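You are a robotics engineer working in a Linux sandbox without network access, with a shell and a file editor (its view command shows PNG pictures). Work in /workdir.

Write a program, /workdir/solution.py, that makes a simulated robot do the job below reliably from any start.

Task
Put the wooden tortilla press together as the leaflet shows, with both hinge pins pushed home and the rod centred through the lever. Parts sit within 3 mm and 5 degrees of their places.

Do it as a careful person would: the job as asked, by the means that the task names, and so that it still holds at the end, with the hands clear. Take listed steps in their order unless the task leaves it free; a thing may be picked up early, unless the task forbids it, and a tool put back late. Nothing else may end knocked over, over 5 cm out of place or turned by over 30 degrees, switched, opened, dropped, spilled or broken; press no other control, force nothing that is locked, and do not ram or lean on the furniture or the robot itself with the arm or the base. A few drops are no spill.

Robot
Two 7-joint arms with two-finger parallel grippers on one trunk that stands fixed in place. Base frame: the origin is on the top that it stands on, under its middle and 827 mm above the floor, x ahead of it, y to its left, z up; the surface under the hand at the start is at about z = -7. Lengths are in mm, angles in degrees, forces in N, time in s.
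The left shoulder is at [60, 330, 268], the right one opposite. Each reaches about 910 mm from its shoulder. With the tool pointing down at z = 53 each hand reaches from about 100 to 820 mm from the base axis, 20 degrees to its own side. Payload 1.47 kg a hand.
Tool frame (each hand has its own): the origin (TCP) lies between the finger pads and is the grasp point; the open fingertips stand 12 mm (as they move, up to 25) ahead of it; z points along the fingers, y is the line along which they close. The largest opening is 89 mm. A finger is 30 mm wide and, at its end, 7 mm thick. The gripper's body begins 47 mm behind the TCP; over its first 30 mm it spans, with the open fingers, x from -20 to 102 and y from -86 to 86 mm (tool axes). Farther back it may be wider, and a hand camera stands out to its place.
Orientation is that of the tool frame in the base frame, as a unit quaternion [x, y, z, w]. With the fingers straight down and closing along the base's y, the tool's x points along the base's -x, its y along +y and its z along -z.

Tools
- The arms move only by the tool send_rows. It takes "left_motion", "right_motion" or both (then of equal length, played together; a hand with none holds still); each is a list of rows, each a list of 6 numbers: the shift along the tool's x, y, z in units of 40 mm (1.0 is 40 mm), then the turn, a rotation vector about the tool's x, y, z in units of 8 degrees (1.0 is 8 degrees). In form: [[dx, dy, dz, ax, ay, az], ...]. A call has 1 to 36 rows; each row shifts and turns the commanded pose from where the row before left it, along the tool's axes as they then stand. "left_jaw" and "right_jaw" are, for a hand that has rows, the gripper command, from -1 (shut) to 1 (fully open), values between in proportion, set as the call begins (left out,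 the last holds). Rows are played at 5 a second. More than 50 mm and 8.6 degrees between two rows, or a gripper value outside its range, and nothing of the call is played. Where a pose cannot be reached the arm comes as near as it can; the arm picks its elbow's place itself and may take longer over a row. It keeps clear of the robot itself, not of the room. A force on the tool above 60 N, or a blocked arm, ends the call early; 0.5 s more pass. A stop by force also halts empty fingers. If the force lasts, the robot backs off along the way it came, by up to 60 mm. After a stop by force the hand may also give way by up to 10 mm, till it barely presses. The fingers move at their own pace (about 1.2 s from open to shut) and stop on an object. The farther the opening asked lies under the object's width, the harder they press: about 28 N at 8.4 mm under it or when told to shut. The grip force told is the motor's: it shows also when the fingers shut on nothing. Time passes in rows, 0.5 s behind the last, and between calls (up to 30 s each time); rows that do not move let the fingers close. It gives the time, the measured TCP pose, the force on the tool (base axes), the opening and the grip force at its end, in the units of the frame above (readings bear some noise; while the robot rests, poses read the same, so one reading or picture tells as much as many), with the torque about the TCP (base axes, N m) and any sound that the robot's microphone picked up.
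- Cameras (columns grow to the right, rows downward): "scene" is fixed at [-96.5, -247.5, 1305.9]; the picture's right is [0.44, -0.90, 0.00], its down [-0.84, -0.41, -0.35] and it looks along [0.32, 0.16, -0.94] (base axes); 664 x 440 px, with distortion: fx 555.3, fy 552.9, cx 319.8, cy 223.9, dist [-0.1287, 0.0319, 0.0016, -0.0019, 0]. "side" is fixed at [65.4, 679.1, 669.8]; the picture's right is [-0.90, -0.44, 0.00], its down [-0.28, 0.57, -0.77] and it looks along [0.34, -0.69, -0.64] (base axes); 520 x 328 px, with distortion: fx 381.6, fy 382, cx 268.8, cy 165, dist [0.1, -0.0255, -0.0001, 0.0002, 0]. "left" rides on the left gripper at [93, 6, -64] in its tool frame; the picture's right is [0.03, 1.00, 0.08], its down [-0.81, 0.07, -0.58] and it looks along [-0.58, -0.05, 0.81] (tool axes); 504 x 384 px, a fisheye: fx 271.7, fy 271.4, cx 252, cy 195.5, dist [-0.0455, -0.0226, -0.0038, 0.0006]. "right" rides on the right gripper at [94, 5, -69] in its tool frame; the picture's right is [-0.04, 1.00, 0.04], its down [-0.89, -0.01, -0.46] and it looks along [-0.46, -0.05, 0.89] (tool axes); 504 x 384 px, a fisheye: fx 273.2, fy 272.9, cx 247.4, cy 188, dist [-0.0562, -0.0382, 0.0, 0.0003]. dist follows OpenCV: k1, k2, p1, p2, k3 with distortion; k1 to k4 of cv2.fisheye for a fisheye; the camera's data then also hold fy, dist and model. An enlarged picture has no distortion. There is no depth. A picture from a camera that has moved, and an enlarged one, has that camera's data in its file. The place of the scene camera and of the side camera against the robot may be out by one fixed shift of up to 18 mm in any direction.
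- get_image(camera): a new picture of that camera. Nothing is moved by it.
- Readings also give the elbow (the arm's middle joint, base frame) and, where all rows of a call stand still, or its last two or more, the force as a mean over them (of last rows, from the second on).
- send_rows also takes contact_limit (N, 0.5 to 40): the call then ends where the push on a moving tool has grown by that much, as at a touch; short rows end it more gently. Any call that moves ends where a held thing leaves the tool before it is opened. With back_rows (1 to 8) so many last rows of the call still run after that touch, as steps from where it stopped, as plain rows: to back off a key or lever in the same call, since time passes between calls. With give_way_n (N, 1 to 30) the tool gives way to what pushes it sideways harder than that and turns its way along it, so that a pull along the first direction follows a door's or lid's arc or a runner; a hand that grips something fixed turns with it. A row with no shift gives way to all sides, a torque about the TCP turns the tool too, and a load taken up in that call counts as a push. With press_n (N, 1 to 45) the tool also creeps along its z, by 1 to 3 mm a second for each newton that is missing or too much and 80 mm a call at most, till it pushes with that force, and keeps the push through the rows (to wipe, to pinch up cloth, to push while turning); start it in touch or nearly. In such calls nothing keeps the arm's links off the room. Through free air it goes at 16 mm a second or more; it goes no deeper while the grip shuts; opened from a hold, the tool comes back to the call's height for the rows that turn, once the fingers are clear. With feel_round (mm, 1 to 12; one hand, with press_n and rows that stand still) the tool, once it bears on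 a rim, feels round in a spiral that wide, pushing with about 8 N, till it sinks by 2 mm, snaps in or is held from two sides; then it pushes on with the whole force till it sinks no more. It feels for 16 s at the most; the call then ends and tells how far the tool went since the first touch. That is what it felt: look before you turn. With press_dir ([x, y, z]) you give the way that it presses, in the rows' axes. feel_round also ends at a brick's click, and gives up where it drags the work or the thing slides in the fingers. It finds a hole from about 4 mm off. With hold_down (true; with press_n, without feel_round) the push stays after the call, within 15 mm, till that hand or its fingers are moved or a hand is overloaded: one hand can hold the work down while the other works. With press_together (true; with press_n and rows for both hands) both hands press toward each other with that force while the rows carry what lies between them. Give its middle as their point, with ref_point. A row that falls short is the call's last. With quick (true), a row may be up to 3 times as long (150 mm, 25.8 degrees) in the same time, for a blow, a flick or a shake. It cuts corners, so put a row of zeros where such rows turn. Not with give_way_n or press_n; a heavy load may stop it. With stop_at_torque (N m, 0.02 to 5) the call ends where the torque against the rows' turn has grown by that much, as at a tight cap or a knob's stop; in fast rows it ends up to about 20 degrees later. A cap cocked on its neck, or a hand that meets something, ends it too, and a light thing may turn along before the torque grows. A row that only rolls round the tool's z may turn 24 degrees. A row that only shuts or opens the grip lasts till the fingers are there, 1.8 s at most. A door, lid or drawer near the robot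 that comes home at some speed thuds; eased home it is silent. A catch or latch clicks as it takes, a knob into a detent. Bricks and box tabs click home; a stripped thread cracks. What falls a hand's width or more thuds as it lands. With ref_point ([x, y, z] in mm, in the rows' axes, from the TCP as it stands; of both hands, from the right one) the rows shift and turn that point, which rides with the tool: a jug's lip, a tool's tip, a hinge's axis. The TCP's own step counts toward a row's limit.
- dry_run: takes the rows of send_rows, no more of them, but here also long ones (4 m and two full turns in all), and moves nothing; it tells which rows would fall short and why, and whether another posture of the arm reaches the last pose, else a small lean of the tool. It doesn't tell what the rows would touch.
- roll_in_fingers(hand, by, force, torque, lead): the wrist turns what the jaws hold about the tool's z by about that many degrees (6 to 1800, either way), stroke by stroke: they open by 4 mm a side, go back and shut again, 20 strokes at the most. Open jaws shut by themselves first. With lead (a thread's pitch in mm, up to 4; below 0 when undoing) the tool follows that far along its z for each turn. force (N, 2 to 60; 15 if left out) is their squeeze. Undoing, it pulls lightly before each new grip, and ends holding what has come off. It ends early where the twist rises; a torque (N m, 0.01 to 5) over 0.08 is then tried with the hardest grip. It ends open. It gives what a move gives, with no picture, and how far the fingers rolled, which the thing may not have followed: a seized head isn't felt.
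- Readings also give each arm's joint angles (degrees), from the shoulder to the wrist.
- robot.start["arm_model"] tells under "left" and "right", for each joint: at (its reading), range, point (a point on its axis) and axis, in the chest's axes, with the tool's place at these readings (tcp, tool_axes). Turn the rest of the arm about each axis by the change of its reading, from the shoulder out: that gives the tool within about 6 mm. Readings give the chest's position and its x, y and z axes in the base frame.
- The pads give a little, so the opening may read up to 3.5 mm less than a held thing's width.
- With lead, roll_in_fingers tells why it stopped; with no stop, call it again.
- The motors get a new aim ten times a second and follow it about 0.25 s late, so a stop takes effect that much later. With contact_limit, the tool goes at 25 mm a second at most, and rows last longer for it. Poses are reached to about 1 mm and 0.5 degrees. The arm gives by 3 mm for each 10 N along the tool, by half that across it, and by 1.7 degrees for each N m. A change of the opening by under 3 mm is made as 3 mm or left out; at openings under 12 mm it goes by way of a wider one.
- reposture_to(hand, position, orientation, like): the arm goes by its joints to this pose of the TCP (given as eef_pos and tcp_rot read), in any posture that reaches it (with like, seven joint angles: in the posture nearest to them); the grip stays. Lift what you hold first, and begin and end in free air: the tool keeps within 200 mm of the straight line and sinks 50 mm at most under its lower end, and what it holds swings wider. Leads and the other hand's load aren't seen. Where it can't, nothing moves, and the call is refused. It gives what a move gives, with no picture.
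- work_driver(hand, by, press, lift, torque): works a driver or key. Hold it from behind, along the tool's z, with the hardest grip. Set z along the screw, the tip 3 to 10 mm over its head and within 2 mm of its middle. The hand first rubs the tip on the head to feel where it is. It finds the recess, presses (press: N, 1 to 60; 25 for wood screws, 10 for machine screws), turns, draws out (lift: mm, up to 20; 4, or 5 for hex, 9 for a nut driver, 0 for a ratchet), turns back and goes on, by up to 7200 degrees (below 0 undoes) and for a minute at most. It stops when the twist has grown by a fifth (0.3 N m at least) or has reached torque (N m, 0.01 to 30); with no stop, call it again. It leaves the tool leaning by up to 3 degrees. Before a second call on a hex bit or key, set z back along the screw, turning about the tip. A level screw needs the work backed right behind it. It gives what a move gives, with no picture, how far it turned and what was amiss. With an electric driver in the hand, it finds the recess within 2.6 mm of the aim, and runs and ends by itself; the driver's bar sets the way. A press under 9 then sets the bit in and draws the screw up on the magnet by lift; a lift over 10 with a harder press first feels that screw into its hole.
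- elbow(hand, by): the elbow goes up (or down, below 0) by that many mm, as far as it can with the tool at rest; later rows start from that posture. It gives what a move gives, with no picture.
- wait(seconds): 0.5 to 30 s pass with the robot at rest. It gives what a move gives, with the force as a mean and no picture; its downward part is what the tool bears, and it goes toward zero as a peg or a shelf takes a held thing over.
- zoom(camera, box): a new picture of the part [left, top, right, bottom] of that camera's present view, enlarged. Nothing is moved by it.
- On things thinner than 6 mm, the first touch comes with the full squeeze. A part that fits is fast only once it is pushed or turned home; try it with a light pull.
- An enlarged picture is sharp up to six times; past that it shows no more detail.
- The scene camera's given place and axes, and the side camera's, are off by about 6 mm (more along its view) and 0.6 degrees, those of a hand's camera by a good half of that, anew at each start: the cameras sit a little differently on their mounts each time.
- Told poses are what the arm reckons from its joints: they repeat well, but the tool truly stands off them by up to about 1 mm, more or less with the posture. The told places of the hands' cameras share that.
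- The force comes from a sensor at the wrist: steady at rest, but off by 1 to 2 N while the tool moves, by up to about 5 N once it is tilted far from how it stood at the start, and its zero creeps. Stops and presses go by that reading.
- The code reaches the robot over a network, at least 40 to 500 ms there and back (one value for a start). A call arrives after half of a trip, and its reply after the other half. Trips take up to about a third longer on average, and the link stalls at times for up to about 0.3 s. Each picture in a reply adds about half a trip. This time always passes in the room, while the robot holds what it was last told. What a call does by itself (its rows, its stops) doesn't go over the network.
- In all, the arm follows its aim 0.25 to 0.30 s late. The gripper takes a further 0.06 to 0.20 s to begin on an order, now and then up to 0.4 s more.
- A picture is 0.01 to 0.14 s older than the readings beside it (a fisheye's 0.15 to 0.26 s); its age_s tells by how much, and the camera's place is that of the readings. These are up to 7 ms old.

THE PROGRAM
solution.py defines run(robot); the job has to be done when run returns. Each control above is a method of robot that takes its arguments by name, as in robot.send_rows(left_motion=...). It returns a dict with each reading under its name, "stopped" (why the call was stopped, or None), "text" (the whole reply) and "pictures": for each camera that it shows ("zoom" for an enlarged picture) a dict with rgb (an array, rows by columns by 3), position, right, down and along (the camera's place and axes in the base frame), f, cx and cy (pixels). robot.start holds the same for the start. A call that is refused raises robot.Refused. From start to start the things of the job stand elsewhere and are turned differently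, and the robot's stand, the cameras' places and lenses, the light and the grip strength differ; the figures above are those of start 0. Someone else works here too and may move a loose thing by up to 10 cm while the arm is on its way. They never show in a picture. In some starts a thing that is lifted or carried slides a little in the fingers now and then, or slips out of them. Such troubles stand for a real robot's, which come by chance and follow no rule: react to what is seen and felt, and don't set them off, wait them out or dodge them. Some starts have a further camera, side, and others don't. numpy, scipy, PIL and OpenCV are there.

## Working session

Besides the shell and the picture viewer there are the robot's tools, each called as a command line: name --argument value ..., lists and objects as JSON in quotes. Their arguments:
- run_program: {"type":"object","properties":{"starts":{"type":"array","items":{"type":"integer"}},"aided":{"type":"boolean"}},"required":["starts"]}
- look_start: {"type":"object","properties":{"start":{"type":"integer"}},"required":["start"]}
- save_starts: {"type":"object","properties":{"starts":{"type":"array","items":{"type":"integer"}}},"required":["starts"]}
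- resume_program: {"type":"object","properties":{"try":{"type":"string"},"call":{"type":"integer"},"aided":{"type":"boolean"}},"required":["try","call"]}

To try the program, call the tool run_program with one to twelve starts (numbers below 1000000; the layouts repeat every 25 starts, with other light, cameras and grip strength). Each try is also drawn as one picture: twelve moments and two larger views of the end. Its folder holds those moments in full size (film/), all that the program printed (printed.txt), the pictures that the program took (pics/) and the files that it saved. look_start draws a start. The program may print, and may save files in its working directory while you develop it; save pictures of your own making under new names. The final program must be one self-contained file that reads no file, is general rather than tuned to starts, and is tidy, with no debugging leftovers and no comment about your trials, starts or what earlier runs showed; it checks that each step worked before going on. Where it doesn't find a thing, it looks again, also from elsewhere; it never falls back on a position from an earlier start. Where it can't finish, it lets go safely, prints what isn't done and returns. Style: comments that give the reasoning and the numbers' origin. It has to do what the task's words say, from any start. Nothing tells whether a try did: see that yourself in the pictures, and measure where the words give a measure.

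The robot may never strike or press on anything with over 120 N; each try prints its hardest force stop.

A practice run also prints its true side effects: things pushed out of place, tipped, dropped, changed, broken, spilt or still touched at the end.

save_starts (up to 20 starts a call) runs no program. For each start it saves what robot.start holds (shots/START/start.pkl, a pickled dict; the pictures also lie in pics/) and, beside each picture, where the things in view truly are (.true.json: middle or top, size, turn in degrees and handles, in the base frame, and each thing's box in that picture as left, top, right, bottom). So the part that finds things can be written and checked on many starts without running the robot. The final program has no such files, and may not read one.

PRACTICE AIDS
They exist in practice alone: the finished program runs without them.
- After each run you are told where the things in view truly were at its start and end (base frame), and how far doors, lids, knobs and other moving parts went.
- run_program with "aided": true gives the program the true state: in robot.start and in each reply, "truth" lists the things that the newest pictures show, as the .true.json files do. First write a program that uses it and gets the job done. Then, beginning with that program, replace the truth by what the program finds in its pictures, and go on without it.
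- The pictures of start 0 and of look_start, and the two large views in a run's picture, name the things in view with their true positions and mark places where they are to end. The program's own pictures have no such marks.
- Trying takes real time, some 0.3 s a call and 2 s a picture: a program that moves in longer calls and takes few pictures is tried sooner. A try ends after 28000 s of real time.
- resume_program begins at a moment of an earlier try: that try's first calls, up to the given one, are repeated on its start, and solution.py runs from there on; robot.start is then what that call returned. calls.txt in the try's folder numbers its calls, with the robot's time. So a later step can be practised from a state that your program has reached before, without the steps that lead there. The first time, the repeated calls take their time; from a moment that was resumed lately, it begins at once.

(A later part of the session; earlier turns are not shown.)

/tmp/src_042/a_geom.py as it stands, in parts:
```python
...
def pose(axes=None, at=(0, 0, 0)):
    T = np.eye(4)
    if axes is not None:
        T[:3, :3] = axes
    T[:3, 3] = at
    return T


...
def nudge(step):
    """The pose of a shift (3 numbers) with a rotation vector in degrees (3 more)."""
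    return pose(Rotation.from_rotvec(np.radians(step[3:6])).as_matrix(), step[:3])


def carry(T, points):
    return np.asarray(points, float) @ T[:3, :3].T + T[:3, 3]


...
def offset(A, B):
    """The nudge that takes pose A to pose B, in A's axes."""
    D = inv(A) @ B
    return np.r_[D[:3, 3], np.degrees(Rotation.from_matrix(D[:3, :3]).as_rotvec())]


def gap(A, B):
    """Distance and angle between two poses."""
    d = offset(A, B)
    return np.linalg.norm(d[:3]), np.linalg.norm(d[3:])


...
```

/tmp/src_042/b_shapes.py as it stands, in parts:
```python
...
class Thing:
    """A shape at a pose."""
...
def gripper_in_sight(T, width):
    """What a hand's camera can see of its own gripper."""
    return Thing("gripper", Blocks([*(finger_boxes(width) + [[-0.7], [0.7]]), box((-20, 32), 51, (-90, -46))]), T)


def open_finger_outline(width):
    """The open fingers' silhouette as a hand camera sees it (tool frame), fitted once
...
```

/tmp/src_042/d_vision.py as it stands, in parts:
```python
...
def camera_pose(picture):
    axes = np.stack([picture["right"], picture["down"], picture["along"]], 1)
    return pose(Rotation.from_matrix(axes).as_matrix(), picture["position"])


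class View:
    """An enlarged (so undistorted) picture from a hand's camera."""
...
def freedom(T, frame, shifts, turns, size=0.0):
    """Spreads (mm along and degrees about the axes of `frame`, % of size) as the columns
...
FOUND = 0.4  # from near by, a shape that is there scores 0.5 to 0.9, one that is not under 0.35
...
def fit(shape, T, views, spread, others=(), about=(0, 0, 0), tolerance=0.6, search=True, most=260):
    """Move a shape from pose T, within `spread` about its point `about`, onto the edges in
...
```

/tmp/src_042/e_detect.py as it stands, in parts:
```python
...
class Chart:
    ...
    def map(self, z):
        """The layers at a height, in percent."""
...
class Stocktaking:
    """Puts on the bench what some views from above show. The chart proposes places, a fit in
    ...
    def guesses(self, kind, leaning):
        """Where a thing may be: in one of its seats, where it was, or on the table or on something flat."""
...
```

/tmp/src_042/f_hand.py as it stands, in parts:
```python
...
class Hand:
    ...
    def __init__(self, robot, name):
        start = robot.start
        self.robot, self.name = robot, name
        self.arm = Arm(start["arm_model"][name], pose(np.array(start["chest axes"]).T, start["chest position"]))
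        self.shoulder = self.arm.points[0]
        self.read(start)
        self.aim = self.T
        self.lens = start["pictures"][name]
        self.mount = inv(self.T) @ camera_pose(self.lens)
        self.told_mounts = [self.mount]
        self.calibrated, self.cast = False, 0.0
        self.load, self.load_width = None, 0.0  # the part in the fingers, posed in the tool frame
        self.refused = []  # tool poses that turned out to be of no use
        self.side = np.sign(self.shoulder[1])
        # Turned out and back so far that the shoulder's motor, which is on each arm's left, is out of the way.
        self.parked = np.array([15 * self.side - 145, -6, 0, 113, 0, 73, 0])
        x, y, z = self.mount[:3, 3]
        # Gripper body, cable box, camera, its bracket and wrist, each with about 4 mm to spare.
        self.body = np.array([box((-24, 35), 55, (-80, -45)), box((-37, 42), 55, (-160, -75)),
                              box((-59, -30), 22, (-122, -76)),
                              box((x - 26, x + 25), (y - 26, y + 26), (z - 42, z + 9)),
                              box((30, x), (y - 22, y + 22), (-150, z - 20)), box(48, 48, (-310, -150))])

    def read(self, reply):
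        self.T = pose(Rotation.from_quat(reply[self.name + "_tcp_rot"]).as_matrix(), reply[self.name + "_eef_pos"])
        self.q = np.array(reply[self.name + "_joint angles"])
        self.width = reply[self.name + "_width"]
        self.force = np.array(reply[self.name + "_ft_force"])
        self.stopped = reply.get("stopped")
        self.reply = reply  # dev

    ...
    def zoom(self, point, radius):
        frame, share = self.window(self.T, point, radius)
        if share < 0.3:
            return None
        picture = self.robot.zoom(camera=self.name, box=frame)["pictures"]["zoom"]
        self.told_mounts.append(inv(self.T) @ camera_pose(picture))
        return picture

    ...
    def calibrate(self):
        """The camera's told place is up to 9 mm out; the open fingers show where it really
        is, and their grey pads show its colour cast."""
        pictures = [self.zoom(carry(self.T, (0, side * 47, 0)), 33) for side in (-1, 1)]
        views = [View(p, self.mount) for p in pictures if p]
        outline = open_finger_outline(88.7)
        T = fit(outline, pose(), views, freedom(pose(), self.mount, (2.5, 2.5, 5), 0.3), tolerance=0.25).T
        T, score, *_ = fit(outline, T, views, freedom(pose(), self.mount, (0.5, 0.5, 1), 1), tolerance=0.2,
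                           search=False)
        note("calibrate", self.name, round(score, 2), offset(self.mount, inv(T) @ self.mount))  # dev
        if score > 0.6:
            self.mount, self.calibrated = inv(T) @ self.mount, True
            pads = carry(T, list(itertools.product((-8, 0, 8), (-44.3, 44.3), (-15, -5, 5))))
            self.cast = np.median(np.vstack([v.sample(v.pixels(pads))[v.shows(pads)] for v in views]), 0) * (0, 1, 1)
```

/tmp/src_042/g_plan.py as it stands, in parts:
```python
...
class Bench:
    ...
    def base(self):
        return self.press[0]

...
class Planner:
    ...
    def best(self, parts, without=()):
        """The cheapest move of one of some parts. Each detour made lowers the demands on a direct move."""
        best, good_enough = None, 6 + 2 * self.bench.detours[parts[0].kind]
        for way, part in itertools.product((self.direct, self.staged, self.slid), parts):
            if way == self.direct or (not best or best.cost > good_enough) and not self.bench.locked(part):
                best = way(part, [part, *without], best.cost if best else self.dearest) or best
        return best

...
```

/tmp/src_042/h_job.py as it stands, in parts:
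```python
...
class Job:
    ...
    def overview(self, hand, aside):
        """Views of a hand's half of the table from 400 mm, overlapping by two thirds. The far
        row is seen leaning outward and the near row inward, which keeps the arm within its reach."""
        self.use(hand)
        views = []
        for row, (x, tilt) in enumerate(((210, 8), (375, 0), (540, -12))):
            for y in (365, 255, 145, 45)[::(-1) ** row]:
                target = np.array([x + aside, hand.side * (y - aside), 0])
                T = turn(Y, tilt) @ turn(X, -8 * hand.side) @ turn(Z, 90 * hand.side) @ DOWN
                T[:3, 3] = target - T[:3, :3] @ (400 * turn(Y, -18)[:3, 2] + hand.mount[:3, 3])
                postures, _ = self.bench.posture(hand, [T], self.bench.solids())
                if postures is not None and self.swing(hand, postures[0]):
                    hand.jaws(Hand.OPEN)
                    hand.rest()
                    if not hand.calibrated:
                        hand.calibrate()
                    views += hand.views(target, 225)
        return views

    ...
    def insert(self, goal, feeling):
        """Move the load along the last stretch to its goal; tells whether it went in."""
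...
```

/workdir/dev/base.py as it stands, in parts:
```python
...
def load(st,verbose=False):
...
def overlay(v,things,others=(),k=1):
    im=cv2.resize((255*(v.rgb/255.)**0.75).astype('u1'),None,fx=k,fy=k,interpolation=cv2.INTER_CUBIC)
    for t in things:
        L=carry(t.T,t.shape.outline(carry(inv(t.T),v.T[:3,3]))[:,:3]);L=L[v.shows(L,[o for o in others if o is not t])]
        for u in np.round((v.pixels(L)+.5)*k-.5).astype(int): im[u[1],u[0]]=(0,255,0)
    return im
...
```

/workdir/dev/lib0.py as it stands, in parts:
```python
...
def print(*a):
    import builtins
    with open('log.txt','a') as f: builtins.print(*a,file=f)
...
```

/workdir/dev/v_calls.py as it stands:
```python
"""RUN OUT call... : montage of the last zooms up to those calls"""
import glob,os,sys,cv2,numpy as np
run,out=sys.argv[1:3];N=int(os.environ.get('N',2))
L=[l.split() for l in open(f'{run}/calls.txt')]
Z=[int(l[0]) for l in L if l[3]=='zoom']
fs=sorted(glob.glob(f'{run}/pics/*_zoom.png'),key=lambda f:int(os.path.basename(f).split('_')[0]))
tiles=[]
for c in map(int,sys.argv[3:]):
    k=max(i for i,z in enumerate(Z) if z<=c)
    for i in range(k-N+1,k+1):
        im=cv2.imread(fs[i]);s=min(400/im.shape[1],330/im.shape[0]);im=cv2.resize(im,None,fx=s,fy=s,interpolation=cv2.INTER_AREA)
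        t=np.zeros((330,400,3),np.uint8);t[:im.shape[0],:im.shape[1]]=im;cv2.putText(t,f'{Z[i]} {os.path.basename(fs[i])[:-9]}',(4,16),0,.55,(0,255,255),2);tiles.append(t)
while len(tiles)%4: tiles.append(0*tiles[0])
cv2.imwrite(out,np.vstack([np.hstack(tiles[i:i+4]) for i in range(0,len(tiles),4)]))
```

View /workdir/v/c165.jpg

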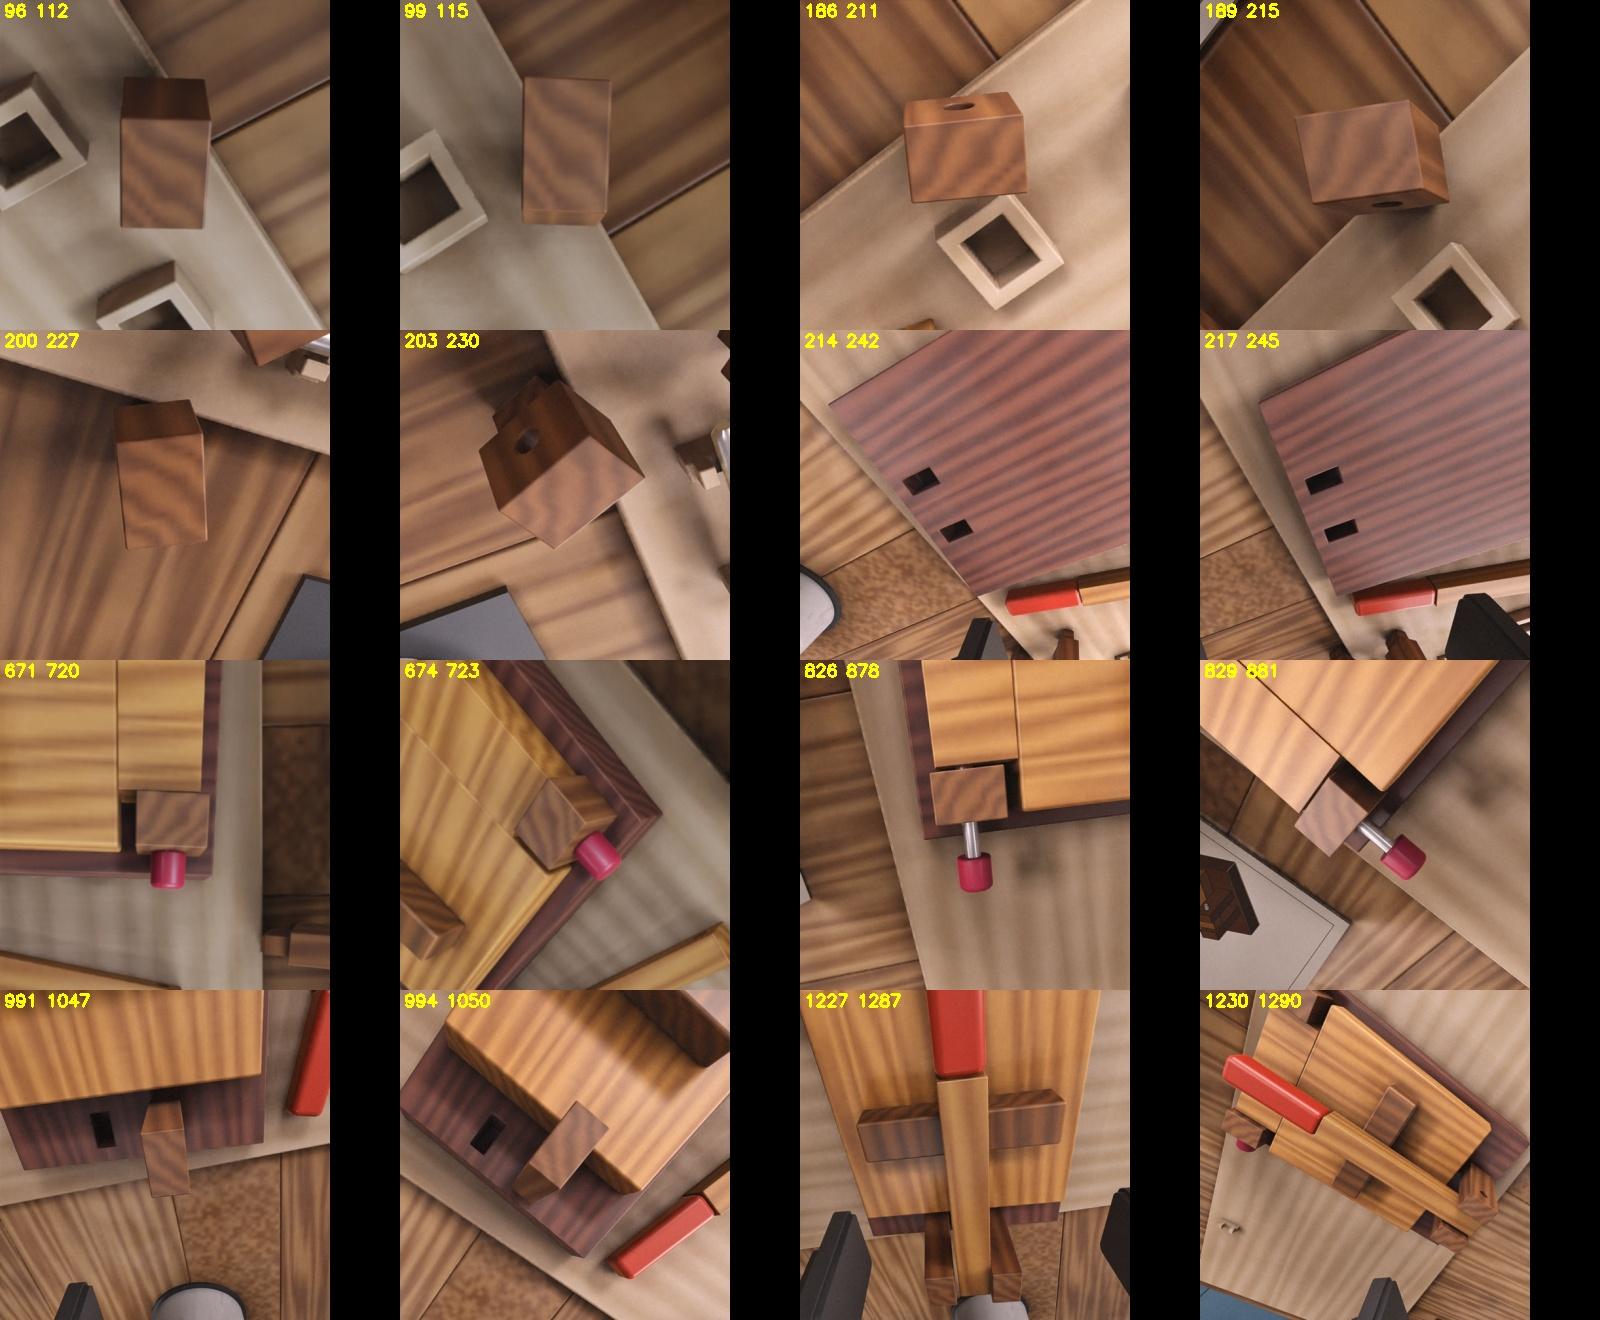

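save_starts --starts '[164,165,166,167,168,169,170,171]'

```text
shots/164: start.pkl, pics/000_scene.true.json, pics/000_right.true.json, pics/000_left.true.json, pics/000_side.true.json
shots/165: start.pkl, pics/000_scene.true.json, pics/000_right.true.json, pics/000_left.true.json, pics/000_side.true.json
shots/166: start.pkl, pics/000_scene.true.json, pics/000_right.true.json, pics/000_left.true.json, pics/000_side.true.json
shots/167: start.pkl, pics/000_scene.true.json, pics/000_right.true.json, pics/000_left.true.json, pics/000_side.true.json
shots/168: start.pkl, pics/000_scene.true.json, pics/000_right.true.json, pics/000_left.true.json, pics/000_side.true.json
shots/169: start.pkl, pics/000_scene.true.json, pics/000_right.true.json, pics/000_left.true.json, pics/000_side.true.json
shots/170: start.pkl, pics/000_scene.true.json, pics/000_right.true.json, pics/000_left.true.json, pics/000_side.true.json
shots/171: start.pkl, pics/000_scene.true.json, pics/000_right.true.json, pics/000_left.true.json, pics/000_side.true.json
```

```bash
cd /workdir && cat dev/base.py; cat dev/hooks.py; cat runs/042_start165/pics/010_zoom.json; sed -n 1,50p src/e_detect.py; cat det.sh; cat dev/t_re.py
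```

```text
import pickle,sys,json,glob,time,os
os.environ['OMP_NUM_THREADS']='1';os.environ['OPENBLAS_NUM_THREADS']='1'
sys.path.insert(0,'/workdir');from mont import mont
for f in sorted(glob.glob('/workdir/src/[a-y]_*.py')): exec(compile(open(f).read(),f,'exec'))
np.set_printoptions(suppress=True,linewidth=170,precision=2)
I4=np.eye(4)
def readT(r,h): return pose(Rotation.from_quat(r[h+'_tcp_rot']).as_matrix(),r[h+'_eef_pos'])
KIND={'press base':'base','short hinge post':'short post','tall lever post':'tall post','hinge pin':'pin','pressing plate':'plate','press lever':'lever','lever rod':'rod','tortilla press board':'board','tortilla press leaflet':'leaflet'}
def load(st,verbose=False):
    D=pickle.load(open(f'/workdir/runs/010_start{st}/data.pkl','rb'));d=D['data'];out=[]
    for h in HANDS:
        E=[e for e in d if e['h']==h]
        Ms=[inv(readT(e['read'],h))@camera_pose(e['pic']) for e in E]
        M0=Ms[0]@nudge(np.mean([offset(Ms[0],M) for M in Ms],0))
        F=[View(e['pic'],M0) for e in E if e['tag']=='finger']
        T,sc,*_=fit(open_finger_outline(88.7),I4,F,freedom(I4,M0,[2.5,2.5,5],[.3,.3,.3]),tolerance=.25)
        T,sc,*_=fit(open_finger_outline(88.7),T,F,freedom(I4,M0,[.5,.5,1],[1,1,1]),tolerance=.2,search=False)
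        M=inv(T)@M0
        if verbose: print(st,h,offset(M0,M),round(sc,2))
        P=carry(T,list(itertools.product((-8,0,8),(-44.3,44.3),(-15,-5,5))));cast=np.median(np.vstack([v.sample(v.pixels(P))[v.shows(P)] for v in F]),0)*(0,1,1)
        for e in E:
            tool=camera_pose(e['pic'])@inv(M0);v=View(e['pic'],tool@M,[gripper_in_sight(tool,88.7)],cast);v.tag=e['tag'];v.h=h;out.append(v)
    truth=json.load(open(f'/workdir/shots/{st}/pics/000_scene.true.json'))['things']
    return out,truth
def overlay(v,things,others=(),k=1):
    im=cv2.resize((255*(v.rgb/255.)**0.75).astype('u1'),None,fx=k,fy=k,interpolation=cv2.INTER_CUBIC)
    for t in things:
        L=carry(t.T,t.shape.outline(carry(inv(t.T),v.T[:3,3]))[:,:3]);L=L[v.shows(L,[o for o in others if o is not t])]
        for u in np.round((v.pixels(L)+.5)*k-.5).astype(int): im[u[1],u[0]]=(0,255,0)
    return im
def loadf(run,n):
    D=pickle.load(open(f'/workdir/runs/{run}/f{n:03d}.pkl','rb'));SH=make_shapes(D['scale']);V=[]
    for v in D['views']:
        V.append(View(dict(rgb=cv2.imdecode(v['rgb'],1),f=v['f'],cx=v['c'][0]+.5,cy=v['c'][1]+.5),v['T'],[Thing(k,Blocks(b),T) for k,b,T in v['near']],v.get('cast',0.)))
    mk=lambda L:[Thing(k,SH.get(k,SH["leaflet's stand" if k=='stand' else 'base']),T) for k,T in L]
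    return V,mk(D['things']),mk(D['others']),D['scale']


# ---- dev hooks ----
import os, pickle, time, traceback
np.set_printoptions(suppress=True, linewidth=200, precision=2)
_t0 = time.time(); _n = [0]
def note(*a):
    with open('log.txt', 'a') as f: print(f'{time.time()-_t0:4.0f}', *a, file=f)
def show(tag, views, things, others):
    ims = []
    for v in views:
        im = (255*(v.rgb/255.)**0.7).astype('u1')
        for t in things:
            L = carry(t.T, t.shape.outline(carry(inv(t.T), v.T[:3, 3]))[:, :3]); L = L[v.shows(L, others + [o for o in things if o is not t])]
            u = np.round(v.pixels(L)).astype(int); im[u[:, 1], u[:, 0]] = (0, 255, 0)
        ims.append(cv2.resize(im, (504, 504)))
    _n[0] += 1
    pickle.dump(dict(tag=tag,views=[dict(rgb=cv2.imencode('.png',v.rgb)[1],T=v.T,f=v.f,cast=v.cast,c=v.centre,near=[(t.kind,t.shape.boxes,t.T) for t in v.near]) for v in views[-4:]],things=[(t.kind,t.T) for t in things],others=[(t.kind,t.T) for t in others],scale=_job[0].bench.scale),open(f'f{_n[0]:03d}.pkl','wb'))
    if ims: cv2.imwrite(f'f{_n[0]:03d}_{tag}.jpg', np.hstack(ims[-4:])[..., ::-1], [cv2.IMWRITE_JPEG_QUALITY, 90]); note('   pic', _n[0])
_run = run; _job = []; _init = Job.__init__
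def _init2(self, robot): _job.append(self); _init(self, robot)
Job.__init__ = _init2
def run(robot):
    try: _run(robot)
    except BaseException:
        note(traceback.format_exc()); raise SystemExit('crash, see log')
def keep_survey(job, overviews):
    _n[0] += 1; b = job.bench; views = sum(overviews, [])
    pickle.dump(dict(tag='survey',sizes=[len(o) for o in overviews],table=b.table,views=[dict(rgb=cv2.imencode('.png',v.rgb)[1],T=v.T,f=v.f,cast=v.cast,c=v.centre,near=[(t.kind,t.shape.boxes,t.T) for t in v.near]) for v in views],things=[(t.kind,t.T) for t in b.press],others=[(t.kind,t.T) for t in b.fixed+b.loose],scale=b.scale),open(f'f{_n[0]:03d}.pkl','wb')); note('   survey pic', _n[0])
    if _n[0] == 1:
        pickle.dump({k: v for k, v in job.robot.start.items()}, open('start.pkl', 'wb'))
_KIND={'press base':'base','short hinge post':'short post','tall lever post':'tall post','hinge pin':'pin','pressing plate':'plate','press lever':'lever','lever rod':'rod','tortilla press board':'board'}
def _truth(robot, cams=('scene',)):
    out = []
    for c in cams:
        tr = robot.get_image(camera=c).get('truth') or []
        if isinstance(tr, dict): tr = tr.get('things') or [x for v in tr.values() for x in (v['things'] if isinstance(v, dict) else v)]
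        out += [x for x in tr if x['name'] in _KIND and not any(o['centre'] == x['centre'] and o['name'] == x['name'] for o in out)]
    return out
def _judge(robot):
    tr = _truth(robot, ('scene', _job[0].hand.name))
    b = [x for x in tr if x['name'] == 'press base']
    if not b: return
    s = b[0]['size'][1] / 270; seats = [t for v in leaflet_steps(s).values() for t in v]
    def errs(d):
        B = pose(at=b[0]['centre']) @ turn(Z, b[0]['yaw'] + d)
        return [(_KIND[x['name']], min(np.linalg.norm((B @ t.T)[:3, 3] - x['centre']) for t in seats if t.kind == _KIND[x['name']])) for x in tr if _KIND[x['name']] in [t.kind for t in seats]]
    E = min((errs(d) for d in np.linspace(-.5, .5, 11)), key=lambda E: sum(min(e, 5) ** 2 for _, e in E))
    note('JUDGE DONE', len(E), ' '.join(f'{k[:5]} {e:.1f}' for k, e in E))
_withdraw = Job.withdraw
def _withdraw2(self):
    _withdraw(self)
    try: _judge(self.robot)
    except Exception: note(traceback.format_exc())
Job.withdraw = _withdraw2
_keep = keep_survey
def keep_survey(job, overviews):
    _keep(job, overviews)
    try:
        f = f'f{_n[0]:03d}.pkl'; D = pickle.load(open(f, 'rb')); D['truth'] = _truth(job.robot); pickle.dump(D, open(f, 'wb')); _tr[:] = D['truth']
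    except Exception: note(traceback.format_exc())
import fcntl
_Stock = Stocktaking; _tr = []
class Stocktaking:
    def __init__(self, *a): self.a = a
    def run(self):
        while True:
            for k in range(3):
                with open(f'/tmp/stock{k}.lock', 'w') as f:
                    try: fcntl.flock(f, fcntl.LOCK_EX | fcntl.LOCK_NB)
                    except OSError: continue
                    r = _Stock(*self.a).run()
                    for t in self.a[0].loose:
                        e = min([np.linalg.norm(t.T[:3, 3] - x['centre']) for x in _tr if _KIND[x['name']] == t.kind], default=-1)
                        if e > 4.5: note('SURVEY ERR', t.kind, t.T[:3, 3], round(e, 1), [x['centre'] for x in _tr if _KIND[x['name']] == t.kind])
                    return r
            __import__('select').select([], [], [], 1)
{"position": [264.7, 295.5, 389.5], "right": [-0.9863, 0.1187, 0.1147], "down": [0.1524, 0.9222, 0.3556], "along": [-0.0635, 0.3682, -0.9276], "f": 439.0, "cx": 231.6, "cy": 346.3, "age_s": 0.201}

# ---------------------------------------------------------------------------
# Finding things on the table
# ---------------------------------------------------------------------------

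class Chart:
    """Views from above, merged into one map for each height: only what really is at that
    height coincides in all of them. A map's layers are edges of eight directions, red and steel."""

    CELL = 2.0
    CORNER, CELLS = np.array([40.0, -520.0]), np.array([380, 520])  # all that the hands can reach

    def __init__(self, views):
        self.maps = {}
        self.sheets = [self._sheet(view) for view in views]

    def _sheet(self, view):
        """A view's layers on the plane z = 0, and a last one that tells where it sees anything."""
        eye, ray = view.T[:3, 3], view.T[:3, :3] @ np.r_[(len(view.rgb) / 2 - view.centre) / view.f, 1]
        corner = (eye - ray * eye[2] / ray[2])[:2] - 330
        grid = np.dstack([*(np.mgrid[:660, :660] + corner[:, None, None]), np.zeros((660, 660))])
        image = view.sample(view.pixels(grid))
        steepness = []
        for blur in (2.4, 0.8):
            dx, dy = np.gradient(cv2.GaussianBlur(image, None, blur), axis=(0, 1))
            steepness.append(np.sqrt((dx ** 2 + dy ** 2).sum(2)))
        sharp = np.maximum(steepness[1] - steepness[0], 0) ** 2
        doubled = np.arctan2(*(cv2.GaussianBlur(a.sum(2), None, 1.2) for a in (-2 * dx * dy, dy ** 2 - dx ** 2)))
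        layers = [sharp / (sharp + 0.02 ** 2) * np.maximum(np.cos(doubled - k * np.pi / 4), 0) ** 2 for k in range(8)]
        layers = [cv2.dilate(layer, np.ones((3, 3))) for layer in layers] + list(np.moveaxis(paints(image), 2, 0))
        layers = np.dstack([cv2.GaussianBlur(a, None, 1.0) - cv2.blur(a, (41, 41)) for a in layers])[::2, ::2]
        seen = view.shows(grid[3::6, 3::6].reshape(-1, 3)).reshape(110, 110).astype(np.float32)
        seen = cv2.resize(cv2.erode(seen, np.ones((3, 3))), (330, 330))[..., None]
        return eye, corner, (100 * np.dstack([layers * seen, seen])).astype(np.int16)

    def map(self, z):
        """The layers at a height, in percent."""
        z = 4 * round(z / 4)
        if z not in self.maps:
            total = 0
            for eye, corner, sheet in self.sheets:
                spread = eye[2] / (eye[2] - z)
                x, y = (eye[:2] + (self.CORNER - eye[:2]) * spread - corner) / self.CELL
                total += cv2.warpAffine(sheet, np.array([[spread, 0, y], [0, spread, x]]), self.CELLS[::-1],
                                        flags=cv2.INTER_LINEAR | cv2.WARP_INVERSE_MAP)
            # Where few views agree that counts for less.
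            merged = total[..., :-1] / (total[..., -1:] / np.float32(100) + 0.7)
            self.maps[z] = np.moveaxis(merged, 2, 0).astype(np.int8, "C")
        return self.maps[z]
(python dev/t_det.py 025_start0 1 2 025_start3 025_start4 5 > /tmp/a.txt 2>&1 & python dev/t_det.py 6 7 8 9 025_start10 11 > /tmp/b.txt 2>&1; wait); cat /tmp/a.txt /tmp/b.txt | sed 's/\b0\././g'
exec(open('/workdir/dev/base.py').read())
L=[];note=lambda *a:L.append(a)
class R: pass
def redo(run,n):
    D=pickle.load(open(f'/workdir/runs/{run}/f{n:03d}.pkl','rb'));V,Th,O,s=loadf(run,n)
    r=R();r.start=pickle.load(open(f'/workdir/runs/{run}/start.pkl','rb'));j=Job(r);b=j.bench
    b.scale,b.shapes,b.table,b.press=s,make_shapes(s),D['table'],Th
    if n>1 and os.environ.get('FIRST'):
        j1,S1,_,_=redo(run,1);b.at_first=j1.bench.at_first
    ov=[];i=0
    for k in D['sizes']: ov.append(V[i:i+k]);i+=k
    L.clear();S=Stocktaking(b,ov);miss=S.run()
    return j,S,miss,D.get('truth')
if __name__=='__main__':
  for a in sys.argv[1:]:
    run,n=a.split(':');t=time.time();j,S,miss,tr=redo(run,int(n));print(a,'missing',miss,round(time.time()-t),'s')
    for l in L:
        if 'cand' in l[0] and l[1] in KIT:
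            e=min([np.linalg.norm(l[-2]-x['centre']) for x in tr or [] if KIND.get(x['name'])==l[1]],default=-1)
            if os.environ.get('ALL') or l[2]>0 and not 0<=e<4.5 or l[2]<=0 and 0<=e<4.5 or l[7] and l[2]>0: print(*l[1:],'err',round(e,1))
    pickle.dump((j.bench.scale,j.bench.table,[(t.kind,t.T) for t in j.bench.things() if t.kind!='stand']),open(f'/workdir/v/stock_{run}_{n}.pkl','wb'))
```

```bash
cd /workdir && cat > dev/t_fin.py <<'E'
"""first survey of a final-build run, from its pics"""
exec(open('/workdir/dev/base.py').read())
note=print
class R: pass
def pics(run):
    L=[l.split() for l in open(f'/workdir/runs/{run}/calls.txt')]
    Z=[int(l[0]) for l in L if l[3]=='zoom']
    fs=sorted(glob.glob(f'/workdir/runs/{run}/pics/*_zoom.png'),key=lambda f:int(os.path.basename(f).split('_')[0]))
    return Z,fs
def pic(f):
    p=json.load(open(f[:-3]+'json'));p['rgb']=cv2.imread(f)[...,::-1];return p
def view_of(h,p):
    tool=camera_pose(p)@inv(h.told_mounts[0]);return View(p,tool@h.mount,[gripper_in_sight(tool,88.7)],h.cast)
def first(run):
    st=run.split('start')[1];r=R();r.start=pickle.load(open(f'/workdir/shots/{st}/start.pkl','rb'));j=Job(r)
    Zs,fs=pics(run);i=0;ov=[];fing={}
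    for h in j.hands:
        V=[]
        while len(V)<12:
            if Zs[i+1]==Zs[i]+1:
                P=[pic(f) for f in fs[i:i+2]];fing.setdefault(h.name,[]).append(list(P));h.zoom=lambda *a:P.pop(0);h.mount=h.told_mounts[0];h.calibrate();i+=2
            V.append(view_of(h,pic(fs[i])));i+=1
        ov.append(V)
    return j,ov,fing
if __name__=='__main__':
    for run in sys.argv[1:]:
        print(run);j,ov,fing=first(run)
        if not os.environ.get('CAL'):
            print(Stocktaking(j.bench,ov).run(),j.bench.scale)
            for x in json.load(open(f'/workdir/shots/{run.split("start")[1]}/pics/000_scene.true.json'))['things']:
                if x['name'] in('press base','tortilla press board'): print(x)
E
python dev/t_fin.py 042_start165; CAL=1 python dev/t_fin.py 042_start{164,166,167,168,169,170,171}
```

```text
042_start165
calibrate left 0.51 [-2.33  0.89 -3.06 -0.02 -0.23  0.05]
calibrate left 0.5 [-2.32  0.9  -3.06 -0.   -0.25  0.03]
calibrate left 0.62 [-3.92  1.59 11.98  0.11 -0.25  0.08]
calibrate right 0.92 [-0.54 -0.81 -0.5   0.07 -0.17  0.1 ]
  sized base 0.56 0.9588683703633096 [346.83  -5.02  12.52]
  sized base 0.56 0.9581980362441197 [346.83  -5.04  12.8 ]
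  reconcile (np.float64(0.67), np.float64(0.9995), array([346.85,  -5.3 ,  13.39])) (np.float64(0.71), np.float64(0.9968), array([347.1 ,  -3.02,  19.72]))
  sized board 0.53 0.9565106493309967 [346.31   8.84   2.27]
  cand board 0 0.92 0.53 0.39 1.0 False [346.3    8.83   2.27] [0. 0. 1.]
  cand board 1 0.92 0.53 0.39 1.0 False [346.3    8.83   2.27] [0. 0. 1.]
  cand leaflet 1 1.7 0.98 0.76 0.92 False [ 570.7  -114.88   -3.36] [0.   0.87 0.5 ]
  cand leaflet 0 0.69 0.63 0.32 0.47 False [569.39 -73.49  -5.36] [0.02 0.9  0.44]
  cand plate 0 0.95 0.5 0.44 1.0 False [330.08 294.99  24.1 ] [0. 0. 1.]
  cand plate 1 0.95 0.5 0.44 1.0 False [330.08 294.99  24.1 ] [0. 0. 1.]
  cand lever 1 1.36 0.8 0.56 1.0 False [ 333.34 -142.06   12.33] [0. 0. 1.]
  cand pin 2 1.47 0.89 0.59 0.98 False [ 399.06 -338.19    9.04] [-0.11  0.    0.99]
  cand pin 1 1.05 0.71 0.34 0.99 False [509.94 100.26   5.94] [-0.2  -0.    0.98]
  cand rod 1 1.69 0.55 0.27 0.75 False [ 219.67 -259.03   15.79] [0. 0. 1.]
  cand rod 0 0.65 0.61 0.05 0.99 False [  94.53 -268.55   -3.51] [0. 0. 1.]
  cand tall post 2 1.43 0.76 0.67 1.0 False [ 241.36 -186.69   46.59] [0. 0. 1.]
  cand short post 2 1.26 0.68 0.58 1.0 False [ 496.73 -237.33   25.05] [0. 0. 1.]
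  cand short post 1 1.13 0.61 0.51 1.0 False [ 174.31 -195.5    15.88] [0. 0. 1.]
  cand tall post 1 1.09 0.7 0.59 1.0 True [ 542.42 -142.43   21.08] [0.16 0.89 0.42]
  cand tall post 0 0.49 0.39 0.31 1.0 True [205.78 -50.65  48.08] [0.13 0.99 0.02]
[] 0.9565
{'name': 'press base', 'centre': [349.0, -4.0, 21.0], 'size': [172.0, 258.0, 29.0], 'yaw': -95.0, 'tilt': 0, 'foot_top_z': [6.0, 35.0], 'box': [238, 129, 384, 281]}
{'name': 'tortilla press board', 'centre': [348.0, 10.0, 9.0], 'size': [746.0, 316.0, 24.0], 'yaw': -91.0, 'tilt': 0, 'foot_top_z': [-3.0, 21.0], 'box': [119, 73, 499, 366]}
042_start164
calibrate left 0.96 [ 0.12 -0.11 -0.96  0.16  0.16 -0.17]
calibrate right 0.89 [ 0.01  0.25 -1.    0.04 -0.12  0.15]
042_start166
calibrate left 0.96 [-0.05 -3.99 -2.5   0.08  0.21  0.05]
calibrate right 0.8 [-1.57  0.38 -2.13 -0.04 -0.08 -0.4 ]
042_start167
calibrate left 0.98 [-2.83 -0.26  1.61 -0.02 -0.08 -0.13]
calibrate right 0.95 [-0.31  1.87  2.31 -0.02 -0.25 -0.13]
042_start168
calibrate left 0.97 [-1.58 -2.12 -7.2  -0.01  0.33  0.09]
calibrate right 0.87 [-0.33  1.35  9.79 -0.02  0.13  0.26]
042_start169
calibrate left 0.97 [ 0.86 -6.2   2.47  0.1   0.14  0.13]
calibrate right 0.86 [ 5.23 -0.76  5.92 -0.1   0.02  0.12]
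042_start170
calibrate left 0.98 [  3.     1.51 -12.55   0.23   0.26   0.24]
calibrate right 0.94 [ 0.96 -2.36  1.15  0.19 -0.14  0.24]
042_start171
calibrate left 0.97 [-0.6   3.15 -3.33  0.01  0.16  0.15]
calibrate right 0.91 [ 0.92 -0.18 -0.08  0.15 -0.17  0.36]
```

```bash
cd /workdir && cat > dev/t_cal.py <<'E'
exec(open('/workdir/dev/t_fin.py').read().split("if __name__")[0])
j,ov,fing=first('042_start165');h=j.hands[0];M=h.told_mounts[0];outline=open_finger_outline(88.7)
print(M[:3,3])
for P in fing['left'][:1]:
    views=[View(p,M) for p in P];best=None
    for dz in range(-24,25,4):
        T0=pose(at=-dz*M[:3,2])
        T=fit(outline,T0,views,freedom(pose(),M,(2.5,2.5,3),0.3),tolerance=.25).T
        T,score,*_=fit(outline,T,views,freedom(pose(),M,(.5,.5,1),1),tolerance=.2,search=False)
        print(dz,round(score,2),offset(M,inv(T)@M))
        if not best or score>best[0]: best=score,T
    cv2.imwrite('v/a.jpg',np.hstack([cv2.resize(overlay(v,[Thing('f',outline,best[1])]),(600,600)) for v in views])[...,::-1])
E
python dev/t_cal.py; grep -h "^ *[0-9]* calibrate" runs/0{3,4}*/log.txt | awk '{$1="";print}' | tr -d '[]' | awk '{print $3, $4,$5,$6}' | sort -u | python -c "
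import sys,numpy as np
A=np.array([l.split() for l in sys.stdin],float);print(len(A),A.std(0),np.abs(A).max(0));print(A[A[:,0]<.8])"
```

```text
calibrate left 0.51 [-2.33  0.89 -3.06 -0.02 -0.23  0.05]
calibrate left 0.5 [-2.32  0.9  -3.06 -0.   -0.25  0.03]
calibrate left 0.62 [-3.92  1.59 11.98  0.11 -0.25  0.08]
calibrate right 0.92 [-0.54 -0.81 -0.5   0.07 -0.17  0.1 ]
[ 89.8  -5.7 -63.2]
-24 0.26 [  2.41  -1.94 -20.33  -0.    -0.07   0.16]
-20 0.34 [  0.18  -5.45 -17.34   0.02  -0.07   0.21]
-16 0.34 [  1.78   1.77 -14.95   0.09  -0.13   0.05]
-12 0.47 [-1.14  3.35 -4.61  0.03 -0.15  0.09]
-8 0.5 [-2.25  1.01 -3.3   0.01 -0.19  0.17]
-4 0.51 [-2.28  0.92 -3.11 -0.   -0.24  0.08]
0 0.4 [-2.03  3.58 -1.51 -0.04 -0.21 -0.06]
4 0.96 [-4.05  5.01  5.89  0.04 -0.25  0.04]
8 0.96 [-4.04  5.02  5.88  0.05 -0.26  0.04]
12 0.96 [-4.03  5.02  5.88  0.05 -0.27  0.04]
16 0.53 [-4.01 -0.46 15.54  0.04 -0.17  0.07]
20 0.42 [-4.06 -2.99 19.99  0.05 -0.09  0.09]
24 0.35 [-4.05 -4.34 22.38  0.03 -0.06  0.1 ]
172 [0.06005482 2.16070623 2.43347984 4.34496894] [ 0.99  6.7   6.81 10.49]
[[ 0.45  0.88 -1.96  2.57]
 [ 0.75  1.29  1.88 -6.5 ]]
```

View /workdir/v/a.jpg

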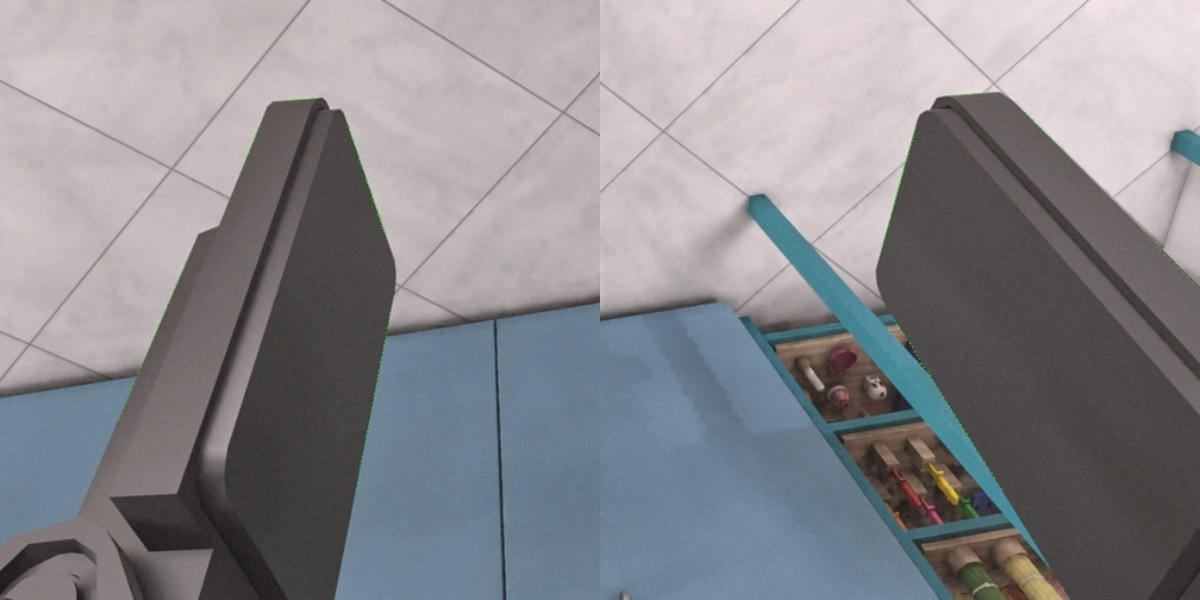

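```bash
cd /workdir && python - <<'E'
import sys;sys.path.insert(0,'/workdir');from sub import *
sub('src/f_hand.py',('''        """The camera's told place is up to 9 mm out; the open fingers show where it really
        is, and their grey pads show its colour cast."""
        pictures = [self.zoom(carry(self.T, (0, side * 47, 0)), 33) for side in (-1, 1)]
        views = [View(p, self.mount) for p in pictures if p]
        outline = open_finger_outline(88.7)
        T = fit(outline, pose(), views, freedom(pose(), self.mount, (2.5, 2.5, 5), 0.3), tolerance=0.25).T
        T, score, *_ = fit(outline, T, views, freedom(pose(), self.mount, (0.5, 0.5, 1), 1), tolerance=0.2,
                           search=False)
        note("calibrate", self.name, round(score, 2), offset(self.mount, inv(T) @ self.mount))  # dev
        if score > 0.6:
            self.mount, self.calibrated = inv(T) @ self.mount, True
''','''        """The camera's told place is some millimetres out, twice as many along its view; the open
        fingers show where it really is, and their grey pads show its colour cast. A finger has several
        edges side by side, so the fit sets out from many guesses."""
        told, outline = self.told_mounts[0], open_finger_outline(88.7)
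        pictures = [self.zoom(carry(self.T, (0, side * 47, 0)), 33) for side in (-1, 1)]
        views = [View(p, told) for p in pictures if p]

        def attempt(guess):
            spread = freedom(pose(), told, (2, 2, 4), 0.3)
            T = fit(outline, pose(at=told[:3, :3] @ guess), views, spread, tolerance=0.25).T
            return fit(outline, T, views, freedom(pose(), told, (0.5, 0.5, 1), 1), tolerance=0.2, search=False)

        T, score, *_ = max(map(attempt, itertools.product((-5, 0, 5), (-5, 0, 5), (-9, 0, 9))), key=lambda f: f.score)
        note("calibrate", self.name, round(score, 2), offset(told, inv(T) @ told))  # dev
        if score > self.mount_score:
            self.mount, self.mount_score = inv(T) @ told, score
'''),('self.calibrated, self.cast = False, 0.0','self.mount_score, self.cast = FOUND, 0.0'))
sub('src/h_job.py',('''if not hand.calibrated:
''','''if hand.mount_score < 2 * FOUND:  # against another background the fingers may be plainer
'''))
E
grep -n "calibrated" src/*.py dev/*.py | cut -c1-150
cat > dev/t_cal.py <<'E'
exec(open('/workdir/dev/t_fin.py').read().split("if __name__")[0])
rng=np.random.default_rng(int(sys.argv[1]))
for st in sys.argv[1:]:
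    note=print;t=time.time();j,ov,fing=first('042_start'+st);note=lambda *a:0
    for h in j.hands:
        true=h.mount;E=[]
        for k in range(8):
            d=rng.normal(size=6)*(3.5,3.5,7,.25,.25,.25);h.told_mounts=[true@nudge(d)];h.mount_score=.4;h.mount=h.told_mounts[0]
            P=list(fing[h.name][0]);h.zoom=lambda *a:P.pop(0);t=time.time();h.calibrate();E.append((round(np.linalg.norm(d[:3])),round(gap(true,h.mount)[0],1),round(h.mount_score,2)))
        print(st,h.name,'%.1fs'%(time.time()-t),' '.join('%d:%.1f/%.2f'%e for e in E),flush=True)
E
(python dev/t_cal.py 164 165 166 167 > /tmp/a.txt 2>&1 & python dev/t_cal.py 168 169 170 171 > /tmp/b.txt 2>&1; wait); cat /tmp/a.txt /tmp/b.txt
```

```text
dev/t_dry.py:36:    for h in j.hands: h.calibrated=True
calibrate left 0.96 [ 0.06 -0.08 -0.97  0.18  0.19 -0.17]
calibrate right 0.9 [-0.    0.27 -1.01  0.04 -0.11  0.15]
164 left 1.6s 13:0.6/0.96 15:0.2/0.96 5:0.4/0.96 6:0.5/0.96 13:0.7/0.96 6:0.3/0.96 3:0.5/0.96 4:0.4/0.96
164 right 1.6s 6:0.3/0.90 8:0.7/0.90 6:0.4/0.90 3:0.6/0.90 2:1.0/0.90 5:0.2/0.89 8:0.7/0.89 8:0.7/0.89
calibrate left 0.96 [-4.08  5.06  5.88  0.07 -0.24  0.03]
calibrate left 0.94 [-3.95  4.9   5.84 -0.01 -0.3   0.04]
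calibrate left 0.99 [-3.92  5.    5.87  0.04 -0.32  0.07]
calibrate right 0.92 [-0.55 -0.85 -0.48  0.05 -0.16  0.1 ]
165 left 1.4s 9:0.3/0.96 15:0.3/0.96 10:0.6/0.97 4:0.2/0.97 13:0.7/0.96 6:0.1/0.96 12:0.5/0.97 5:0.6/0.97
165 right 1.5s 9:0.1/0.92 9:0.0/0.92 10:0.1/0.92 14:0.4/0.92 5:0.8/0.92 7:0.8/0.92 14:0.7/0.92 8:0.5/0.92
calibrate left 0.96 [-0.07 -3.98 -2.51  0.08  0.22  0.05]
calibrate right 0.8 [-1.54  0.37 -2.13 -0.05 -0.09 -0.4 ]
166 left 1.3s 10:0.6/0.97 10:0.4/0.96 12:0.6/0.97 7:0.3/0.97 4:0.2/0.96 9:0.4/0.97 5:0.4/0.96 8:0.5/0.96
166 right 1.4s 14:0.1/0.80 8:0.3/0.79 13:0.4/0.80 5:0.4/0.80 6:0.4/0.79 6:0.6/0.80 11:0.3/0.80 3:0.6/0.80
calibrate left 0.98 [-2.88 -0.31  1.65 -0.06 -0.07 -0.14]
calibrate right 0.95 [-0.3   1.88  2.31 -0.01 -0.25 -0.13]
167 left 1.4s 4:0.3/0.98 7:0.2/0.98 10:0.2/0.98 6:0.3/0.98 6:0.1/0.98 7:0.2/0.98 6:0.6/0.98 6:0.4/0.98
167 right 1.4s 7:0.4/0.95 6:0.3/0.95 2:0.6/0.95 2:0.4/0.95 11:0.4/0.95 8:0.4/0.95 11:0.4/0.95 11:0.4/0.95
calibrate left 0.97 [-1.57 -2.13 -7.2  -0.02  0.33  0.09]
calibrate right 0.87 [-0.41  1.37  9.79 -0.    0.16  0.24]
168 left 1.5s 4:0.6/0.97 17:0.3/0.97 7:0.7/0.97 8:0.2/0.97 9:0.7/0.97 8:0.7/0.97 16:0.7/0.97 9:0.2/0.97
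168 right 1.6s 4:0.5/0.87 21:0.2/0.87 15:0.4/0.87 5:0.5/0.87 6:0.4/0.87 5:0.1/0.87 12:0.2/0.87 7:0.4/0.87
calibrate left 0.97 [ 0.81 -6.2   2.48  0.1   0.15  0.12]
calibrate right 0.87 [ 5.16 -0.8   5.94 -0.12  0.05  0.11]
169 left 1.4s 10:0.3/0.97 14:0.6/0.97 11:0.6/0.97 16:0.2/0.97 10:0.1/0.97 9:0.2/0.97 5:0.1/0.97 10:0.5/0.97
169 right 1.3s 2:0.3/0.87 7:0.3/0.86 5:0.6/0.86 9:0.3/0.87 7:0.4/0.87 6:0.3/0.87 10:0.3/0.86 4:0.1/0.87
calibrate left 0.98 [  2.97   1.53 -12.56   0.24   0.27   0.24]
calibrate right 0.94 [ 0.95 -2.38  1.15  0.18 -0.14  0.24]
170 left 1.4s 6:0.6/0.98 5:0.4/0.98 5:0.3/0.98 10:0.8/0.98 13:0.5/0.98 13:0.7/0.98 12:0.4/0.98 3:0.5/0.98
170 right 1.4s 3:0.6/0.94 7:0.2/0.94 7:0.4/0.94 7:0.5/0.94 3:0.4/0.94 4:0.3/0.94 3:0.7/0.94 6:0.3/0.94
calibrate left 0.97 [-0.6   3.15 -3.33  0.01  0.16  0.16]
calibrate right 0.91 [ 0.93 -0.17 -0.08  0.15 -0.17  0.36]
171 left 1.3s 8:0.8/0.97 10:0.2/0.96 5:0.2/0.97 7:0.1/0.97 6:0.6/0.97 13:0.4/0.97 5:0.1/0.97 14:0.5/0.96
171 right 1.4s 18:0.4/0.91 2:0.3/0.91 5:0.3/0.91 11:0.2/0.91 7:0.7/0.91 15:0.5/0.91 4:0.7/0.91 4:0.4/0.91
```

```bash
cd /workdir && python - <<'E'
import sys;sys.path.insert(0,'/workdir');from sub import *
sub('src/h_job.py',('if hand.mount_score < 2 * FOUND:  # against another background the fingers may be plainer','if hand.mount_score < 0.75:  # the wrong edges score up to 0.6; the background changes'))
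E
sed -i 's/h.calibrated=True/h.mount_score=1/' dev/t_dry.py
cat > dev/calls.py <<'E'
import sys
for run in sys.argv[1:]:
    L=[l.split() for l in open(f'{run}/calls.txt')]
    m={'wait':'w','reposture_to':'R','send_rows':'s','zoom':'Z','dry_run':'d'}
    s=''.join(m.get(l[3],'?') for l in L)
    import re
    print(run,L[-1][1],'surveys at',[(x.start(),L[x.start()][1],s[max(0,x.start()-8):x.start()],x.group().count('Z')) for x in re.finditer(r'(R+s?wZ+){20,}',s)])
E
python dev/calls.py runs/042_*
```

```text
runs/042_start164 978.9 surveys at [(2, '5.6', 'ww', 32)]
runs/042_start165 2973.4 surveys at [(2, '4.3', 'ww', 36), (101, '132.4', 'RwZRwZww', 28), (219, '289.0', 'RwZRwZww', 28), (427, '577.9', 'swZsswsw', 28), (676, '958.5', 'swZRwZww', 28), (831, '1181.2', 'swZRwZww', 24), (996, '1425.0', 'swZRwZww', 26), (1232, '1769.2', 'swZRwZww', 28), (1321, '1889.3', 'RwZRwZww', 28), (1425, '2027.2', 'RwZRwZww', 32), (1776, '2531.9', 'swZRwZww', 24), (1883, '2691.7', 'RwZRwZww', 28), (1994, '2849.2', 'swZRwZww', 28)]
runs/042_start166 1313.5 surveys at [(2, '6.0', 'ww', 32), (592, '1040.4', 'ssssssww', 28)]
runs/042_start167 945.7 surveys at [(2, '5.2', 'ww', 32)]
runs/042_start168 1689.5 surveys at [(2, '5.7', 'ww', 32), (441, '677.0', 'Zsssssww', 26), (625, '946.0', 'Zsssssww', 28), (775, '1163.4', 'Zsssssww', 28), (894, '1366.7', 'wZssswsw', 32)]
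runs/042_start169 1203.6 surveys at [(2, '5.9', 'ww', 32)]
runs/042_start170 1589.5 surveys at [(2, '4.4', 'ww', 32), (155, '216.2', 'RdswZwsw', 26), (248, '352.3', 'dsssssww', 26), (492, '715.2', 'ssdsssww', 28)]
runs/042_start171 1239.1 surveys at [(2, '5.2', 'ww', 32)]
```

```bash
cd /workdir && N=2 python dev/v_calls.py runs/042_start168 v/c1.jpg 441 625 775 894; N=2 python dev/v_calls.py runs/042_start170 v/c2.jpg 155 248 492; N=2 python dev/v_calls.py runs/042_start166 v/c3.jpg 592; python -c "
import cv2,numpy as np
a,b,c=[cv2.imread(f'v/c{i}.jpg') for i in (1,2,3)];b[330:,800:]=c[:,:800];cv2.imwrite('v/c.jpg',cv2.resize(np.vstack([a,b]),None,fx=.8,fy=.8,interpolation=cv2.INTER_AREA))"; sed -n 432,442p runs/042_start168/calls.txt | tr '\n' ';'; sed -n 884,895p runs/042_start168/calls.txt | tr '\n' ';'; sed -n 572,593p runs/042_start166/calls.txt | tr '\n' ';'
```

```text
432 661.6 s send_rows;433 662.7 s wait;434 662.9 s zoom;435 664.1 s send_rows;436 666.2 s send_rows;437 667.7 s send_rows;438 669.8 s send_rows;439 671.3 s send_rows;440 672.4 s wait;441 673.6 s wait;442 677.0 s reposture_to;884 1349.0 s reposture_to;885 1349.1 s dry_run;886 1354.6 s send_rows;887 1355.8 s wait;888 1355.9 s zoom;889 1357.4 s send_rows;890 1358.7 s send_rows;891 1360.5 s send_rows;892 1361.6 s wait;893 1363.5 s send_rows;894 1364.7 s wait;895 1366.7 s reposture_to;572 1007.3 s dry_run;573 1008.6 s wait;574 1008.9 s zoom;575 1009.4 s zoom;576 1010.2 s zoom;577 1012.2 s send_rows;578 1013.5 s wait;579 1013.9 s zoom;580 1014.4 s zoom;581 1015.1 s zoom;582 1016.7 s send_rows;583 1020.1 s send_rows;584 1021.4 s send_rows;585 1022.4 s send_rows;586 1026.7 s send_rows;587 1030.6 s send_rows;588 1031.8 s send_rows;589 1033.1 s send_rows;590 1034.2 s send_rows;591 1035.5 s wait;592 1036.8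 s wait;593 1040.4 s reposture_to;
```

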